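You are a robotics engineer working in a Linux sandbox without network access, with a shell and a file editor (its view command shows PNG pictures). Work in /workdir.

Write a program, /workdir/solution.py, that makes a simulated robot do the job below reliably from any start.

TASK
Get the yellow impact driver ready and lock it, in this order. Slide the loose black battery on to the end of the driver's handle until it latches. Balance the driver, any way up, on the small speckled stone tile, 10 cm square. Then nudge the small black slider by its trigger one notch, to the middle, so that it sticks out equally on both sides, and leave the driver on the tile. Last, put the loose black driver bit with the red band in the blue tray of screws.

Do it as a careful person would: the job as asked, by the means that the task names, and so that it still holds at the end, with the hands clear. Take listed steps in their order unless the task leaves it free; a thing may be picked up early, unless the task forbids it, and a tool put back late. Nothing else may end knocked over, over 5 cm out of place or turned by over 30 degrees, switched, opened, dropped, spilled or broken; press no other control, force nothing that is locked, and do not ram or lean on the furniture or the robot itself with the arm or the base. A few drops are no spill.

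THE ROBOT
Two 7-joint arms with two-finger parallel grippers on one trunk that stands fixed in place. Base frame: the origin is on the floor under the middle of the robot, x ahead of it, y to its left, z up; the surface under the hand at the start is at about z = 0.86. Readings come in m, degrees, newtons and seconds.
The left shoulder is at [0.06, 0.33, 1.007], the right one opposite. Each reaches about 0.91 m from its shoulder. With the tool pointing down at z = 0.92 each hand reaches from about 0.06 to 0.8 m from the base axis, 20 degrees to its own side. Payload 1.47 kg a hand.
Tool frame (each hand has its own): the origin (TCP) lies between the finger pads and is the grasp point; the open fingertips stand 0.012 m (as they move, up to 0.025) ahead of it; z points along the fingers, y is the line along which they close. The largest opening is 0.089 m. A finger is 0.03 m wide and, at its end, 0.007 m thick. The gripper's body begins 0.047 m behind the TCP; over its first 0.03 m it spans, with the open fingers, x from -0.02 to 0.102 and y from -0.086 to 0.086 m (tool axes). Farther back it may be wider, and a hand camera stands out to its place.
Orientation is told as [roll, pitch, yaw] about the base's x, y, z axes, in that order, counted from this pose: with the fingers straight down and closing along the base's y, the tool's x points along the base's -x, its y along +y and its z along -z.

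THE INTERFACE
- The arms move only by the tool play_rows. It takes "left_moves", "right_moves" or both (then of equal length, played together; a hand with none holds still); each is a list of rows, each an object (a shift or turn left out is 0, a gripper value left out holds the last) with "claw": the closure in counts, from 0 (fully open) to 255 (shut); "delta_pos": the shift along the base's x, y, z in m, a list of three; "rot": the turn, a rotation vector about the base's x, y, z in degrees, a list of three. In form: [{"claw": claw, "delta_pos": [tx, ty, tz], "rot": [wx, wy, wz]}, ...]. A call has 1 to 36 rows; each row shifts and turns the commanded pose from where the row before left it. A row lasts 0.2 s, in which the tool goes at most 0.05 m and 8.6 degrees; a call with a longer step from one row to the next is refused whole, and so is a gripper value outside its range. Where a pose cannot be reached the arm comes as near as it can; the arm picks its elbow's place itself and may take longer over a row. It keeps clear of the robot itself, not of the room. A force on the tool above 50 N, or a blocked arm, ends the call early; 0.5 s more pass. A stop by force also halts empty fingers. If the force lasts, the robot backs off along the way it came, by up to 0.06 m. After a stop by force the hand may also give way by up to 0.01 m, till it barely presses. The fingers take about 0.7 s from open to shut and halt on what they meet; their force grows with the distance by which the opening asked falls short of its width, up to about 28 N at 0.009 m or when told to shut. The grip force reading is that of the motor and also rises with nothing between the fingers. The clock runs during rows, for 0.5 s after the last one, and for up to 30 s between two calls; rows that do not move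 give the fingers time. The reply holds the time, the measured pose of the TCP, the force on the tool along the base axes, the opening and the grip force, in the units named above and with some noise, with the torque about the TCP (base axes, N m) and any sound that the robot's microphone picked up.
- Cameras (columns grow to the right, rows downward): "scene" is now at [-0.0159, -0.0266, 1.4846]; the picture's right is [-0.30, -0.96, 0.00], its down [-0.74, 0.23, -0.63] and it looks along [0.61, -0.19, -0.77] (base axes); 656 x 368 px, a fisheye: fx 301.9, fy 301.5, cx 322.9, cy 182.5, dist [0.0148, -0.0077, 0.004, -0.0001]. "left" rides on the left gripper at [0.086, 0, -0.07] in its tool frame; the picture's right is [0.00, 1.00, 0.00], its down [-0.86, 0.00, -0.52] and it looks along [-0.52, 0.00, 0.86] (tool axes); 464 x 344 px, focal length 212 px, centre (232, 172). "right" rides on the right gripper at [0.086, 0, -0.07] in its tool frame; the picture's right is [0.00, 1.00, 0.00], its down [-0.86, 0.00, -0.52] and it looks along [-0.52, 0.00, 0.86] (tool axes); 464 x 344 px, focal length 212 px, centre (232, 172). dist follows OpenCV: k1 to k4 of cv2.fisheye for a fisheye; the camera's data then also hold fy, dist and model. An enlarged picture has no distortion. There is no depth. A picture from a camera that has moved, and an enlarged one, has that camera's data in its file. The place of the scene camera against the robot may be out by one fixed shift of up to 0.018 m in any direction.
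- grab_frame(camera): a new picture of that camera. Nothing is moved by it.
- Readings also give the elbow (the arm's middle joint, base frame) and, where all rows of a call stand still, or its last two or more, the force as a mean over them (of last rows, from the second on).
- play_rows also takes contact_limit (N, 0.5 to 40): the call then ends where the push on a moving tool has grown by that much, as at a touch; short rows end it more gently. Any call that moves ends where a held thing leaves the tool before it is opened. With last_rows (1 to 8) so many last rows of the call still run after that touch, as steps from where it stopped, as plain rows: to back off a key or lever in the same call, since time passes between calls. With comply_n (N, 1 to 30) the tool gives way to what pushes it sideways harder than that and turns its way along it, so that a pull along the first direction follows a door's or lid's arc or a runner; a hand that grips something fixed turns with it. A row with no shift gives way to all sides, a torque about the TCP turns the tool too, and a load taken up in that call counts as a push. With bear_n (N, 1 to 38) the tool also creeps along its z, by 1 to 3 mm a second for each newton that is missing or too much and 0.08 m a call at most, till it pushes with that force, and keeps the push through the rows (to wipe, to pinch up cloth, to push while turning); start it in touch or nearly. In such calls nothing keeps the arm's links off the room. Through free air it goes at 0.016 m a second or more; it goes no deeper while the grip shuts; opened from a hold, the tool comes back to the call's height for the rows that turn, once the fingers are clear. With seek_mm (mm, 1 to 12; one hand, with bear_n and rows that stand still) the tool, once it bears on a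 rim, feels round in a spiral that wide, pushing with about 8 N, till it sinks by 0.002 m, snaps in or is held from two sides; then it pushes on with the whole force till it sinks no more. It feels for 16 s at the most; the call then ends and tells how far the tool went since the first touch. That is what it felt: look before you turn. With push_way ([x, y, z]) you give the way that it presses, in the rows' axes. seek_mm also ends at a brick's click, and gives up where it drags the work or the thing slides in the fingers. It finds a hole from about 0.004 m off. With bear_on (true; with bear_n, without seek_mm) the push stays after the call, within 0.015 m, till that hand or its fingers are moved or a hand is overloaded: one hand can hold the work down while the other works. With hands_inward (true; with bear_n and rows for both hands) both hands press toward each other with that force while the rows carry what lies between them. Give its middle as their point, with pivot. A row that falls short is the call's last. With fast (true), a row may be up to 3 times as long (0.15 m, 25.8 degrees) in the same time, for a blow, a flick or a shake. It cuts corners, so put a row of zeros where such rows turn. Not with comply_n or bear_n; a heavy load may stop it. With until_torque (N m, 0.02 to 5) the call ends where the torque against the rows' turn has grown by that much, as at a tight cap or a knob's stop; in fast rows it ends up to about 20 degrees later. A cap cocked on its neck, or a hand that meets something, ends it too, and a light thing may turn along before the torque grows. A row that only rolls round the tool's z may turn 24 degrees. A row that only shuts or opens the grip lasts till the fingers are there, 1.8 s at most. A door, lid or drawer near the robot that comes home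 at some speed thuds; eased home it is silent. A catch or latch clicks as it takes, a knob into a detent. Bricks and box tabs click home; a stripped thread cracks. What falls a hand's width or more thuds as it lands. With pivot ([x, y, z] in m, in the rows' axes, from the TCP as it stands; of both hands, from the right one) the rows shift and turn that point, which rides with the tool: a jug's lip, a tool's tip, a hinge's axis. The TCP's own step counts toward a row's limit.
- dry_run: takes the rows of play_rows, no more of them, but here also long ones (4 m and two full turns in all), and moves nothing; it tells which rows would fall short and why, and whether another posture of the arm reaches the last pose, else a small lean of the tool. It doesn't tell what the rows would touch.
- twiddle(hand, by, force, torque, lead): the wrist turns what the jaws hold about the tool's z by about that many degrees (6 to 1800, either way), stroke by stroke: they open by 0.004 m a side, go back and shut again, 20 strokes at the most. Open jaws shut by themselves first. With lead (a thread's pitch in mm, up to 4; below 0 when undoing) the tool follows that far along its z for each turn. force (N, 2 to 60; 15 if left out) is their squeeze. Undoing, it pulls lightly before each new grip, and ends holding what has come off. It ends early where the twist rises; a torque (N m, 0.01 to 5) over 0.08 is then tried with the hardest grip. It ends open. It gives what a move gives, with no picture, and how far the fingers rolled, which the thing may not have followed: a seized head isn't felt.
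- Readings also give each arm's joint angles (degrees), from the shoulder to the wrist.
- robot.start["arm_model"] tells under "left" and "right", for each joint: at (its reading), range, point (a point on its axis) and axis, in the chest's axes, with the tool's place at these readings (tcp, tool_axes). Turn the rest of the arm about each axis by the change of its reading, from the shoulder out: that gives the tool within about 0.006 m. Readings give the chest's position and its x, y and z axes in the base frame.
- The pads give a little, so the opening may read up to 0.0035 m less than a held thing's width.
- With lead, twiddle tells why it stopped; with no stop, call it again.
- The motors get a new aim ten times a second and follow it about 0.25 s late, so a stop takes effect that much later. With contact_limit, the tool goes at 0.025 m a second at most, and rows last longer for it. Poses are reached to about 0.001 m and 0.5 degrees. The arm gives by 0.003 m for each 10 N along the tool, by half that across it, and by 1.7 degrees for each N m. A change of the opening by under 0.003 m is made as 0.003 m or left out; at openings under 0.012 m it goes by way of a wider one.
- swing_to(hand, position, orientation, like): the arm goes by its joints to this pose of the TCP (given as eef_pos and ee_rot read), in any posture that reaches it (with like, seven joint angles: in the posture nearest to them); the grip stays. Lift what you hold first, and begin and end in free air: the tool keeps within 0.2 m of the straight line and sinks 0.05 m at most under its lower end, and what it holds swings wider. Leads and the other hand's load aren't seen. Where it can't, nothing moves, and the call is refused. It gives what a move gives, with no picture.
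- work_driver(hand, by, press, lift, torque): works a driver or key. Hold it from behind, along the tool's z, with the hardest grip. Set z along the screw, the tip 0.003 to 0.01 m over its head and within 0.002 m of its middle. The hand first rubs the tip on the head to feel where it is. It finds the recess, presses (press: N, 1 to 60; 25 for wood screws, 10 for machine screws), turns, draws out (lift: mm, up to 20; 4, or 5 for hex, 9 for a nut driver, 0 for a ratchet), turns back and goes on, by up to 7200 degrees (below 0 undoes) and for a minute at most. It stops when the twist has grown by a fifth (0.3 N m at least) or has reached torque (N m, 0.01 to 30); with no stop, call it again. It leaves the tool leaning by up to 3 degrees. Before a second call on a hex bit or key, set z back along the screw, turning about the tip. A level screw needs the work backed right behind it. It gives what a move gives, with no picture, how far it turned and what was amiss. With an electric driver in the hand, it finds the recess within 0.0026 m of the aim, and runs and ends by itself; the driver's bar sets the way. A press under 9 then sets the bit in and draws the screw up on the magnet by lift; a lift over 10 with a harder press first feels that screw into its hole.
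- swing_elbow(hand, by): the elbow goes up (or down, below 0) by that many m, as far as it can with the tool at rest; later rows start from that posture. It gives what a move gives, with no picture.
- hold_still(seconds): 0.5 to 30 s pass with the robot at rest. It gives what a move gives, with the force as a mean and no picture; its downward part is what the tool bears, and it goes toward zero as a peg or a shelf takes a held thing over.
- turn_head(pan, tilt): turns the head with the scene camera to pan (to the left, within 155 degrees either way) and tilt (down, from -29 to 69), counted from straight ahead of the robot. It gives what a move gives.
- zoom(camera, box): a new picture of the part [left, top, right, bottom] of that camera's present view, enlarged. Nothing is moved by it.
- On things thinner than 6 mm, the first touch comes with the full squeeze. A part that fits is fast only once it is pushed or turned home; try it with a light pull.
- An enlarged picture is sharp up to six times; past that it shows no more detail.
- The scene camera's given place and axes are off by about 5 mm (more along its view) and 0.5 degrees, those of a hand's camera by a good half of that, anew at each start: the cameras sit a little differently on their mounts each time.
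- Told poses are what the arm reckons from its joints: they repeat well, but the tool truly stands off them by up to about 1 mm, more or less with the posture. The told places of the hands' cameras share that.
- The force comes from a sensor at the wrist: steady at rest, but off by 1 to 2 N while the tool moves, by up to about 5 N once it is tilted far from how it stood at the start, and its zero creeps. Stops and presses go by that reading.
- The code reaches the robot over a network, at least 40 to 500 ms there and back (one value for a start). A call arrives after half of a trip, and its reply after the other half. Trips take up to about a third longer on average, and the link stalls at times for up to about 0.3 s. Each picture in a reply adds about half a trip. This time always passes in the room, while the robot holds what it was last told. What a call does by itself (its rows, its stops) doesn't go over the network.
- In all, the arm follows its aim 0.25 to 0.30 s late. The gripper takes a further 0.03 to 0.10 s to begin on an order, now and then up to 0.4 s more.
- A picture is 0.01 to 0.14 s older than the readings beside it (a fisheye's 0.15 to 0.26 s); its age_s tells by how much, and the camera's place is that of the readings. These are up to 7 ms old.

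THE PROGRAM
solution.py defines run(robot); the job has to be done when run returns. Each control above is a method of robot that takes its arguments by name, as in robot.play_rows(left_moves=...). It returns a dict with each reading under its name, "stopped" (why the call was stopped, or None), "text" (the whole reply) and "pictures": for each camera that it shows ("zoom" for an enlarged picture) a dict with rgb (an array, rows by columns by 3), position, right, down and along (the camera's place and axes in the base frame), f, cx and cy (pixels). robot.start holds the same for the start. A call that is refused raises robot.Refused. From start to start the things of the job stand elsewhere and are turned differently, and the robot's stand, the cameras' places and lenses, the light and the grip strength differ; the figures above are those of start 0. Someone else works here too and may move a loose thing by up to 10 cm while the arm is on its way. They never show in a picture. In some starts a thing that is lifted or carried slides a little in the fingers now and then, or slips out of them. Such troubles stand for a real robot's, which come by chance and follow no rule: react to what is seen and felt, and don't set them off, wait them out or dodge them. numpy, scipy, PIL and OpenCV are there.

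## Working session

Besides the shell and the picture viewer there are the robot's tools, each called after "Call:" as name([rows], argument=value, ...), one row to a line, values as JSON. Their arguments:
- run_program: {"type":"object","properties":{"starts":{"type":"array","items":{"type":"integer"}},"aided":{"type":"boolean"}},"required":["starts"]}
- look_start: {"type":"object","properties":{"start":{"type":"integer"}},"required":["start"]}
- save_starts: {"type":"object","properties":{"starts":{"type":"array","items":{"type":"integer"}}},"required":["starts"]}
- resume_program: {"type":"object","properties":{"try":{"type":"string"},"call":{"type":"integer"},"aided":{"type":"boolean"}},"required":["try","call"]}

Start 0 reads:
time_s: 0.0
left_eef_pos: [0.367, 0.1367, 1.2367]
left_ee_rot: [0.0, 0.0, 0.0]
left_contact_force: [0.0, 0.0, 0.0]
left_moment: [0.0, 0.0, 0.0]
left_width: 0.0889
left_grasp_force: 0.0
left_joint angles: [56.8, -14.1, -18.8, 85.1, -4.7, 108.2, -143.0]
left_elbow: [0.062, 0.359, 1.3031]
right_eef_pos: [0.3468, -0.1801, 1.2168]
right_ee_rot: [0.0, 0.0, 0.0]
right_contact_force: [0.0, 0.0, 0.0]
right_moment: [0.0, 0.0, 0.0]
right_width: 0.0889
right_grasp_force: 0.2
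right_joint angles: [70.1, -26.6, -27.1, 96.4, -12.3, 107.2, -138.2]
right_elbow: [0.0521, -0.422, 1.2899]
chest position: [-0.0, 0.0002, 1.007]
chest axes: [[1.0, 0.0, 0.0], [0.0, 1.0, 0.0], [0.0, 0.0, 1.0]]
head pan, tilt: [-17.2, 50.6]
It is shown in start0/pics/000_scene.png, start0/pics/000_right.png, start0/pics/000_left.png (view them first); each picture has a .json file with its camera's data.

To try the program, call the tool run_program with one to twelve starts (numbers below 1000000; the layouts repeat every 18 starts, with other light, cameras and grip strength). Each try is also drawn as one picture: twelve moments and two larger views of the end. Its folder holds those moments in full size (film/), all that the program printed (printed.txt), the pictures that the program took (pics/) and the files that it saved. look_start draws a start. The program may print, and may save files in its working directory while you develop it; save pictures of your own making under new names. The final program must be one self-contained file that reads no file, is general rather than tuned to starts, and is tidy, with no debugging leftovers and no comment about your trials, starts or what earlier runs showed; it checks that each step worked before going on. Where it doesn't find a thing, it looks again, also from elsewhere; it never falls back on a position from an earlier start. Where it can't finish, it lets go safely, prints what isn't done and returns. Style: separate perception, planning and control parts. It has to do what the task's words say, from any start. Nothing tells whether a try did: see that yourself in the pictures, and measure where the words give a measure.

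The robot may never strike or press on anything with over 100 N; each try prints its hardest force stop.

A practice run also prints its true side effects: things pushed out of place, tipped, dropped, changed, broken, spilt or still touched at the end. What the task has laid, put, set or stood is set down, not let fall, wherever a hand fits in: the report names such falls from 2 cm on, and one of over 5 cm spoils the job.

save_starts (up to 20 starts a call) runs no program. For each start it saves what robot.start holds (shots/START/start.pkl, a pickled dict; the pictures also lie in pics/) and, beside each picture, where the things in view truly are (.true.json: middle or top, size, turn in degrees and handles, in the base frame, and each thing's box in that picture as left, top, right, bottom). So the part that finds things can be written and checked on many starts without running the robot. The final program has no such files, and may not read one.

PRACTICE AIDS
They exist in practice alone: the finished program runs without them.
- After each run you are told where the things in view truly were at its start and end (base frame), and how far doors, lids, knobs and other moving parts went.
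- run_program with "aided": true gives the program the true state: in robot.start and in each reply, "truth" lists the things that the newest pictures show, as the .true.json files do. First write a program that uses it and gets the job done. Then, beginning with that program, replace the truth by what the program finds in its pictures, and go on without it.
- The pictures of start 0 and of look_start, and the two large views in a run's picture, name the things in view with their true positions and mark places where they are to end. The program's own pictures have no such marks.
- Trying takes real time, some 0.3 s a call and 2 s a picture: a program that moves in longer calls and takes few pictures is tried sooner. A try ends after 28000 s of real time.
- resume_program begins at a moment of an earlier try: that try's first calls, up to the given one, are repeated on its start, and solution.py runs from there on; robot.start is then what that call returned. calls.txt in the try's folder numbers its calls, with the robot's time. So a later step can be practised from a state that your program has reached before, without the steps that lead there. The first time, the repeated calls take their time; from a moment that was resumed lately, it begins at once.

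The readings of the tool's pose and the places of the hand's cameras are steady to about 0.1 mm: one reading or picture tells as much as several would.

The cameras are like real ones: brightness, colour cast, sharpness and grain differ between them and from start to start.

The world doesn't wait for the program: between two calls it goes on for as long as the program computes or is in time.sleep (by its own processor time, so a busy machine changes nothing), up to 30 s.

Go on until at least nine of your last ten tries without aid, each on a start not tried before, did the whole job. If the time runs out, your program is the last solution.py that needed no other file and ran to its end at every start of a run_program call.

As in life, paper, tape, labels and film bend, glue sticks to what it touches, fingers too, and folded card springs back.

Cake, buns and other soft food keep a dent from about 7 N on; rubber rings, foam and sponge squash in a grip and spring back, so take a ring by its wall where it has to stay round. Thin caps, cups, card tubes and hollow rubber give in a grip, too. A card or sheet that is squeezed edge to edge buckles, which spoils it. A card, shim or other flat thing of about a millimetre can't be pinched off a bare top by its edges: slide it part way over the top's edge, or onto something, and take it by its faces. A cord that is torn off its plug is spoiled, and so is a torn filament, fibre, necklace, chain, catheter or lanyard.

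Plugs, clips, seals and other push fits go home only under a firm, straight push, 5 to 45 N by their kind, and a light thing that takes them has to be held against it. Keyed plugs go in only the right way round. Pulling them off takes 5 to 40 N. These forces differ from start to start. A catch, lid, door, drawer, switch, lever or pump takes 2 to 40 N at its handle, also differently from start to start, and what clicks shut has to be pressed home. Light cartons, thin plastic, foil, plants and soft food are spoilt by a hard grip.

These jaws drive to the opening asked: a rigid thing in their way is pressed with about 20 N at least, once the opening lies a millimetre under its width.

```bash
cd /workdir; ls -laR . | head -50; cat start0/pics/*.json; nproc; free -g; python3 -V; pip list 2>/dev/null
```

```text
.:
total 16
drwxr-xr-x  4 agent agent 4096 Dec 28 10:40 .
drwxr-xr-x 22 root  root  4096 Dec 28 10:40 ..
drwxr-xr-x  2 agent agent 4096 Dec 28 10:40 pics
drwxr-xr-x  3 agent agent 4096 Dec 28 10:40 start0

./pics:
total 8
drwxr-xr-x 2 agent agent 4096 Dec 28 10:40 .
drwxr-xr-x 4 agent agent 4096 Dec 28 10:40 ..

./start0:
total 12
drwxr-xr-x 3 agent agent 4096 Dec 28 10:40 .
drwxr-xr-x 4 agent agent 4096 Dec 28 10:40 ..
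drwxr-xr-x 2 agent agent 4096 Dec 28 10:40 pics

./start0/pics:
total 924
drwxr-xr-x 2 agent agent   4096 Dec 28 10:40 .
drwxr-xr-x 3 agent agent   4096 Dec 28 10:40 ..
-rw-r--r-- 1 agent agent    197 Jan  1  1970 000_left.json
-rw-r--r-- 1 agent agent 271711 Jan  1  1970 000_left.png
-rw-r--r-- 1 agent agent    193 Jan  1  1970 000_right.json
-rw-r--r-- 1 agent agent 274714 Jan  1  1970 000_right.png
-rw-r--r-- 1 agent agent    276 Jan  1  1970 000_scene.json
-rw-r--r-- 1 agent agent 369227 Jan  1  1970 000_scene.png
{"position": [0.2813, 0.1374, 1.3069], "right": [-0.0006, 1.0, -0.0004], "down": [0.8566, 0.0008, 0.5158], "along": [0.5158, -0.0001, -0.8566], "f": 212.2, "cx": 232.0, "cy": 172.0, "age_s": 0.052}{"position": [0.2604, -0.1813, 1.2873], "right": [-0.0003, 1.0, 0.0], "down": [0.8567, 0.0002, 0.5159], "along": [0.5159, 0.0002, -0.8567], "f": 212.2, "cx": 232.0, "cy": 172.0, "age_s": 0.039}{"position": [-0.0159, -0.0266, 1.4846], "right": [-0.2954, -0.9554, 0.0], "down": [-0.7386, 0.2283, -0.6343], "along": [0.606, -0.1874, -0.7731], "f": 301.9, "cx": 322.9, "cy": 182.5, "fy": 301.5, "dist": [0.0148, -0.0077, 0.004, -0.0001], "model": "fisheye", "age_s": 0.227}2
               total        used        free      shared  buff/cache   available
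Mem:               3           0           3           0           0           3
Swap:              0           0           0
Python 3.13.15
```

View /workdir/start0/pics/000_scene.png

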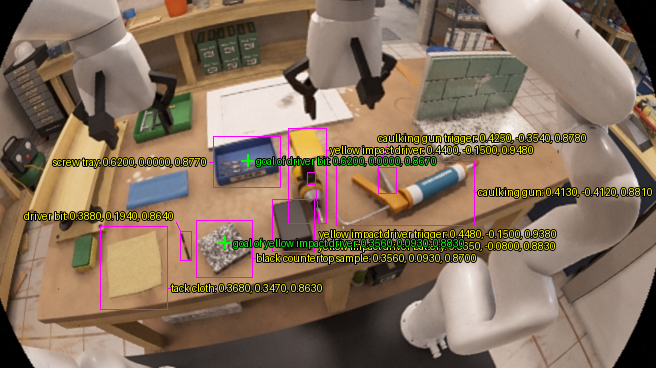

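View /workdir/start0/pics/000_right.png

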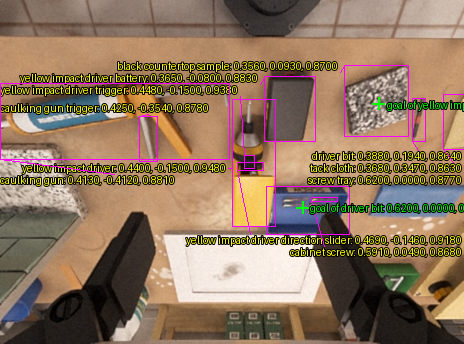

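View /workdir/start0/pics/000_left.png

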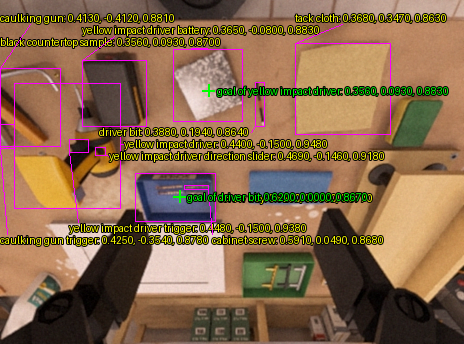

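Call:
save_starts(starts=[0,1,2,3,4,5,6,7,8,9,10,11,12,13,14,15,16,17])

```text
shots/0: start.pkl, pics/000_scene.true.json, pics/000_right.true.json, pics/000_left.true.json
shots/1: start.pkl, pics/000_scene.true.json, pics/000_right.true.json, pics/000_left.true.json
shots/2: start.pkl, pics/000_scene.true.json, pics/000_right.true.json, pics/000_left.true.json
shots/3: start.pkl, pics/000_scene.true.json, pics/000_right.true.json, pics/000_left.true.json
shots/4: start.pkl, pics/000_scene.true.json, pics/000_right.true.json, pics/000_left.true.json
shots/5: start.pkl, pics/000_scene.true.json, pics/000_right.true.json, pics/000_left.true.json
shots/6: start.pkl, pics/000_scene.true.json, pics/000_right.true.json, pics/000_left.true.json
shots/7: start.pkl, pics/000_scene.true.json, pics/000_right.true.json, pics/000_left.true.json
shots/8: start.pkl, pics/000_scene.true.json, pics/000_right.true.json, pics/000_left.true.json
shots/9: start.pkl, pics/000_scene.true.json, pics/000_right.true.json, pics/000_left.true.json
shots/10: start.pkl, pics/000_scene.true.json, pics/000_right.true.json, pics/000_left.true.json
shots/11: start.pkl, pics/000_scene.true.json, pics/000_right.true.json, pics/000_left.true.json
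shots/12: start.pkl, pics/000_scene.true.json, pics/000_right.true.json, pics/000_left.true.json
shots/13: start.pkl, pics/000_scene.true.json, pics/000_right.true.json, pics/000_left.true.json
shots/14: start.pkl, pics/000_scene.true.json, pics/000_right.true.json, pics/000_left.true.json
shots/15: start.pkl, pics/000_scene.true.json, pics/000_right.true.json, pics/000_left.true.json
shots/16: start.pkl, pics/000_scene.true.json, pics/000_right.true.json, pics/000_left.true.json
shots/17: start.pkl, pics/000_scene.true.json, pics/000_right.true.json, pics/000_left.true.json
```

```bash
cd /workdir; ls -R shots/0; cat shots/0/pics/000_right.true.json; echo; cat shots/0/pics/000_scene.true.json; python3 -c "
import pickle
s=pickle.load(open('shots/0/start.pkl','rb'))
for k,v in s.items():
    if k=='pictures':
        for c,p in v.items(): print(c,{a:(b.shape if a=='rgb' else b) for a,b in p.items()})
    else: print(k,v)
"; python3 -c "
import numpy, scipy, cv2, PIL; print(numpy.__version__, scipy.__version__, cv2.__version__, PIL.__version__)"; python3 -c "import matplotlib"; python3 -c "import torch"; which gcc g++ cc; df -h .
```

```text
shots/0:
pics
start.pkl

shots/0/pics:
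000_left.json
000_left.png
000_left.true.json
000_right.json
000_right.png
000_right.true.json
000_scene.json
000_scene.png
000_scene.true.json
{"time_s": 0.0, "things": [{"name": "yellow impact driver", "centre": [0.44, -0.15, 0.948], "size": [0.19, 0.061, 0.176], "yaw": 180.0, "tilt": 0, "foot_top_z": [0.86, 1.036], "handles": [[0.48, -0.15, 0.977]], "box": [232, 99, 275, 226]}, {"name": "black countertop sample", "centre": [0.356, 0.093, 0.87], "size": [0.1, 0.1, 0.02], "yaw": 111.0, "tilt": 0, "foot_top_z": [0.86, 0.88], "box": [344, 65, 408, 136]}, {"name": "yellow impact driver direction slider", "centre": [0.469, -0.146, 0.918], "handles": [[0.469, -0.122, 0.917]], "moves": "slides", "axis": [0.0, 1.0, 0.0], "now": 0.004, "shut_open": [-0.004, 0.004], "box": [237, 162, 263, 170]}, {"name": "driver bit", "centre": [0.388, 0.194, 0.864], "size": [0.081, 0.006, 0.007], "yaw": 13.0, "tilt": 0, "foot_top_z": [0.86, 0.867], "box": [412, 98, 425, 141]}, {"name": "screw tray", "centre": [0.62, 0.0, 0.877], "size": [0.18, 0.13, 0.035], "yaw": -90.0, "tilt": 0, "foot_top_z": [0.86, 0.895], "box": [266, 186, 349, 234]}, {"name": "yellow impact driver trigger", "centre": [0.448, -0.15, 0.938], "handles": [[0.44, -0.15, 0.938]], "moves": "slides", "axis": [1.0, 0.0, 0.0], "now": -0.0, "shut_open": [0.0, 0.008], "box": [244, 155, 254, 168]}, {"name": "yellow impact driver battery", "centre": [0.365, -0.08, 0.883], "size": [0.114, 0.074, 0.046], "yaw": -180.0, "tilt": 0, "foot_top_z": [0.86, 0.906], "box": [264, 76, 315, 141]}, {"name": "caulking gun trigger", "centre": [0.425, -0.354, 0.878], "handles": [[0.448, -0.355, 0.876]], "moves": "turns", "axis": [0.12, 0.02, 0.99], "pivot": [0.365, -0.351, 0.886], "now": -0.0, "shut_open": [0.0, 20.0], "box": [139, 116, 157, 161]}, {"name":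 "caulking gun", "centre": [0.413, -0.412, 0.881], "size": [0.054, 0.165, 0.465], "yaw": 10.0, "tilt": 90, "foot_top_z": [0.844, 0.918], "handles": [[0.419, -0.301, 0.878]], "box": [0, 83, 229, 159]}, {"name": "tack cloth", "centre": [0.368, 0.347, 0.863], "corners": [[0.298, 0.262, 0.863], [0.454, 0.279, 0.864], [0.44, 0.436, 0.864], [0.283, 0.419, 0.863]], "top_z": 0.865, "own_corners": [[0.44, 0.436, 0.864], [0.283, 0.419, 0.863], [0.298, 0.262, 0.863], [0.454, 0.279, 0.864]], "lies_open": 1.0, "box": [443, 94, 464, 149]}, {"name": "cabinet screw", "centre": [0.591, 0.049, 0.868], "size": [0.063, 0.01, 0.009], "yaw": -88.0, "tilt": 0, "foot_top_z": [0.864, 0.873], "box": [311, 197, 337, 201]}]}
{"time_s": 0.0, "things": [{"name": "yellow impact driver", "centre": [0.44, -0.15, 0.948], "size": [0.19, 0.061, 0.176], "yaw": 180.0, "tilt": 0, "foot_top_z": [0.86, 1.036], "handles": [[0.48, -0.15, 0.977]], "box": [288, 128, 326, 223]}, {"name": "black countertop sample", "centre": [0.356, 0.093, 0.87], "size": [0.1, 0.1, 0.02], "yaw": 111.0, "tilt": 0, "foot_top_z": [0.86, 0.88], "box": [196, 220, 252, 277]}, {"name": "yellow impact driver direction slider", "centre": [0.469, -0.146, 0.918], "handles": [[0.469, -0.122, 0.917]], "moves": "slides", "axis": [0.0, 1.0, 0.0], "now": 0.004, "shut_open": [-0.004, 0.004]}, {"name": "driver bit", "centre": [0.388, 0.194, 0.864], "size": [0.081, 0.006, 0.007], "yaw": 13.0, "tilt": 0, "foot_top_z": [0.86, 0.867], "box": [180, 231, 191, 260]}, {"name": "screw tray", "centre": [0.62, 0.0, 0.877], "size": [0.18, 0.13, 0.035], "yaw": -90.0, "tilt": 0, "foot_top_z": [0.86, 0.895], "box": [213, 136, 280, 187]}, {"name": "yellow impact driver trigger", "centre": [0.448, -0.15, 0.938], "handles": [[0.44, -0.15, 0.938]], "moves": "slides", "axis":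 [1.0, 0.0, 0.0], "now": -0.0, "shut_open": [0.0, 0.008], "box": [307, 172, 315, 184]}, {"name": "yellow impact driver battery", "centre": [0.365, -0.08, 0.883], "size": [0.114, 0.074, 0.046], "yaw": -180.0, "tilt": 0, "foot_top_z": [0.86, 0.906], "box": [272, 199, 314, 251]}, {"name": "caulking gun trigger", "centre": [0.425, -0.354, 0.878], "handles": [[0.448, -0.355, 0.876]], "moves": "turns", "axis": [0.12, 0.02, 0.99], "pivot": [0.365, -0.351, 0.886], "now": -0.0, "shut_open": [0.0, 20.0], "box": [378, 167, 396, 193]}, {"name": "caulking gun", "centre": [0.413, -0.412, 0.881], "size": [0.054, 0.165, 0.465], "yaw": 10.0, "tilt": 90, "foot_top_z": [0.844, 0.918], "handles": [[0.419, -0.301, 0.878]], "box": [336, 161, 474, 225]}, {"name": "tack cloth", "centre": [0.368, 0.347, 0.863], "corners": [[0.298, 0.262, 0.863], [0.454, 0.279, 0.864], [0.44, 0.436, 0.864], [0.283, 0.419, 0.863]], "top_z": 0.865, "own_corners": [[0.44, 0.436, 0.864], [0.283, 0.419, 0.863], [0.298, 0.262, 0.863], [0.454, 0.279, 0.864]], "lies_open": 1.0, "box": [100, 226, 167, 309]}, {"name": "cabinet screw", "centre": [0.591, 0.049, 0.868], "size": [0.063, 0.01, 0.009], "yaw": -88.0, "tilt": 0, "foot_top_z": [0.864, 0.873]}]}stopped None
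text time_s: 0.0
left_eef_pos: [0.367, 0.1367, 1.2367]
left_ee_rot: [0.0, 0.0, 0.0]
left_contact_force: [0.0, 0.0, 0.0]
left_moment: [0.0, 0.0, 0.0]
left_width: 0.0889
left_grasp_force: 0.0
left_joint angles: [56.8, -14.1, -18.8, 85.1, -4.7, 108.2, -143.0]
left_elbow: [0.062, 0.359, 1.3031]
right_eef_pos: [0.3468, -0.1801, 1.2168]
right_ee_rot: [0.0, 0.0, 0.0]
right_contact_force: [0.0, 0.0, 0.0]
right_moment: [0.0, 0.0, 0.0]
right_width: 0.0889
right_grasp_force: 0.2
right_joint angles: [70.1, -26.6, -27.1, 96.4, -12.3, 107.2, -138.2]
right_elbow: [0.0521, -0.422, 1.2899]
chest position: [-0.0, 0.0002, 1.007]
chest axes: [[1.0, 0.0, 0.0], [0.0, 1.0, 0.0], [0.0, 0.0, 1.0]]
head pan, tilt: [-17.2, 50.6]
time_s 0.0
left_eef_pos [0.367, 0.1367, 1.2367]
left_ee_rot [0.0, 0.0, 0.0]
left_contact_force [0.0, 0.0, 0.0]
left_moment [0.0, 0.0, 0.0]
left_width 0.0889
left_grasp_force 0.0
left_joint angles [56.8, -14.1, -18.8, 85.1, -4.7, 108.2, -143.0]
left_elbow [0.062, 0.359, 1.3031]
right_eef_pos [0.3468, -0.1801, 1.2168]
right_ee_rot [0.0, 0.0, 0.0]
right_contact_force [0.0, 0.0, 0.0]
right_moment [0.0, 0.0, 0.0]
right_width 0.0889
right_grasp_force 0.2
right_joint angles [70.1, -26.6, -27.1, 96.4, -12.3, 107.2, -138.2]
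right_elbow [0.0521, -0.422, 1.2899]
chest position [-0.0, 0.0002, 1.007]
chest axes [[1.0, 0.0, 0.0], [0.0, 1.0, 0.0], [0.0, 0.0, 1.0]]
head pan, tilt [-17.2, 50.6]
scene {'position': array([-0.0159, -0.0266,  1.4846]), 'right': array([-0.2954, -0.9554,  0.    ]), 'down': array([-0.7386,  0.2283, -0.6343]), 'along': array([ 0.606 , -0.1874, -0.7731]), 'f': 301.9, 'cx': 322.9, 'cy': 182.5, 'fy': 301.5, 'dist': array([ 0.0148, -0.0077,  0.004 , -0.0001]), 'model': 'fisheye', 'age_s': 0.227, 'rgb': (368, 656, 3)}
right {'position': array([ 0.2604, -0.1813,  1.2873]), 'right': array([-3.e-04,  1.e+00,  0.e+00]), 'down': array([8.567e-01, 2.000e-04, 5.159e-01]), 'along': array([ 5.159e-01,  2.000e-04, -8.567e-01]), 'f': 212.2, 'cx': 232.0, 'cy': 172.0, 'age_s': 0.039, 'rgb': (344, 464, 3)}
left {'position': array([0.2813, 0.1374, 1.3069]), 'right': array([-6.e-04,  1.e+00, -4.e-04]), 'down': array([8.566e-01, 8.000e-04, 5.158e-01]), 'along': array([ 5.158e-01, -1.000e-04, -8.566e-01]), 'f': 212.2, 'cx': 232.0, 'cy': 172.0, 'age_s': 0.052, 'rgb': (344, 464, 3)}
arm_model {'left': {'at': [56.77, -14.08, -18.85, 85.12, -4.73, 108.15, -143.01], 'range': [[-175.0, 175.0], [-116.0, 118.0], [-175.0, 175.0], [-3.0, 181.0], [-175.0, 175.0], [-95.0, 178.0], [-175.0, 175.0]], 'point': [[0.06, 0.33, 0.0], [0.06, 0.33, 0.0], [0.0209, 0.3896, 0.2842], [0.0615, 0.3586, 0.2963], [0.3062, 0.1825, 0.4765], [0.3062, 0.1825, 0.4765], [0.3669, 0.1368, 0.3795]], 'axis': [[0.0, 0.0, -1.0], [0.8364, 0.5481, 0.0], [0.1333, -0.2034, -0.97], [0.6199, 0.7808, -0.0786], [-0.7591, 0.5713, -0.3119], [0.6014, 0.799, -0.0002], [-0.0002, 0.0004, 1.0]], 'slides': [False, False, False, False, False, False, False], 'tcp': [0.3669, 0.1367, 0.2297], 'tool_axes': [[-1.0, -0.0003, -0.0002], [-0.0003, 1.0, -0.0004],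 [0.0002, -0.0004, -1.0]]}, 'right': {'at': [70.1, -26.56, -27.07, 96.39, -12.29, 107.2, -138.16], 'range': [[-175.0, 175.0], [-116.0, 118.0], [-175.0, 175.0], [-3.0, 181.0], [-175.0, 175.0], [-95.0, 178.0], [-175.0, 175.0]], 'point': [[0.06, -0.33, 0.0], [0.06, -0.33, 0.0], [0.0154, -0.4532, 0.2621], [0.0521, -0.422, 0.283], [0.2902, -0.231, 0.4567], [0.2902, -0.231, 0.4567], [0.3468, -0.1803, 0.3597]], 'axis': [[0.0, 0.0, 1.0], [-0.9403, 0.3403, 0.0], [-0.1521, -0.4204, 0.8945], [-0.6987, 0.6858, 0.2035], [0.7116, 0.6372, 0.296], [-0.6671, 0.7449, 0.0002], [0.0001, 0.0003, -1.0]], 'slides': [False, False, False, False, False, False, False], 'tcp': [0.3468, -0.1802, 0.2099], 'tool_axes': [[-1.0, -0.0001, -0.0001], [-0.0001, 1.0, 0.0003], [0.0001, 0.0003, -1.0]]}}
2.3.5 1.16.1 4.12.0 12.3.0
Filesystem      Size  Used Avail Use% Mounted on
/dev/vda        252G  1.4G   80G   2% /Traceback (most recent call last):
  File "<string>", line 1, in <module>
    import matplotlib
ModuleNotFoundError: No module named 'matplotlib'
Traceback (most recent call last):
  File "<string>", line 1, in <module>
    import torch
ModuleNotFoundError: No module named 'torch'
which: no gcc in (/usr/local/sbin:/usr/local/bin:/usr/sbin:/usr/bin:/sbin:/bin)
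which: no g++ in (/usr/local/sbin:/usr/local/bin:/usr/sbin:/usr/bin:/sbin:/bin)
which: no cc in (/usr/local/sbin:/usr/local/bin:/usr/sbin:/usr/bin:/sbin:/bin)
```

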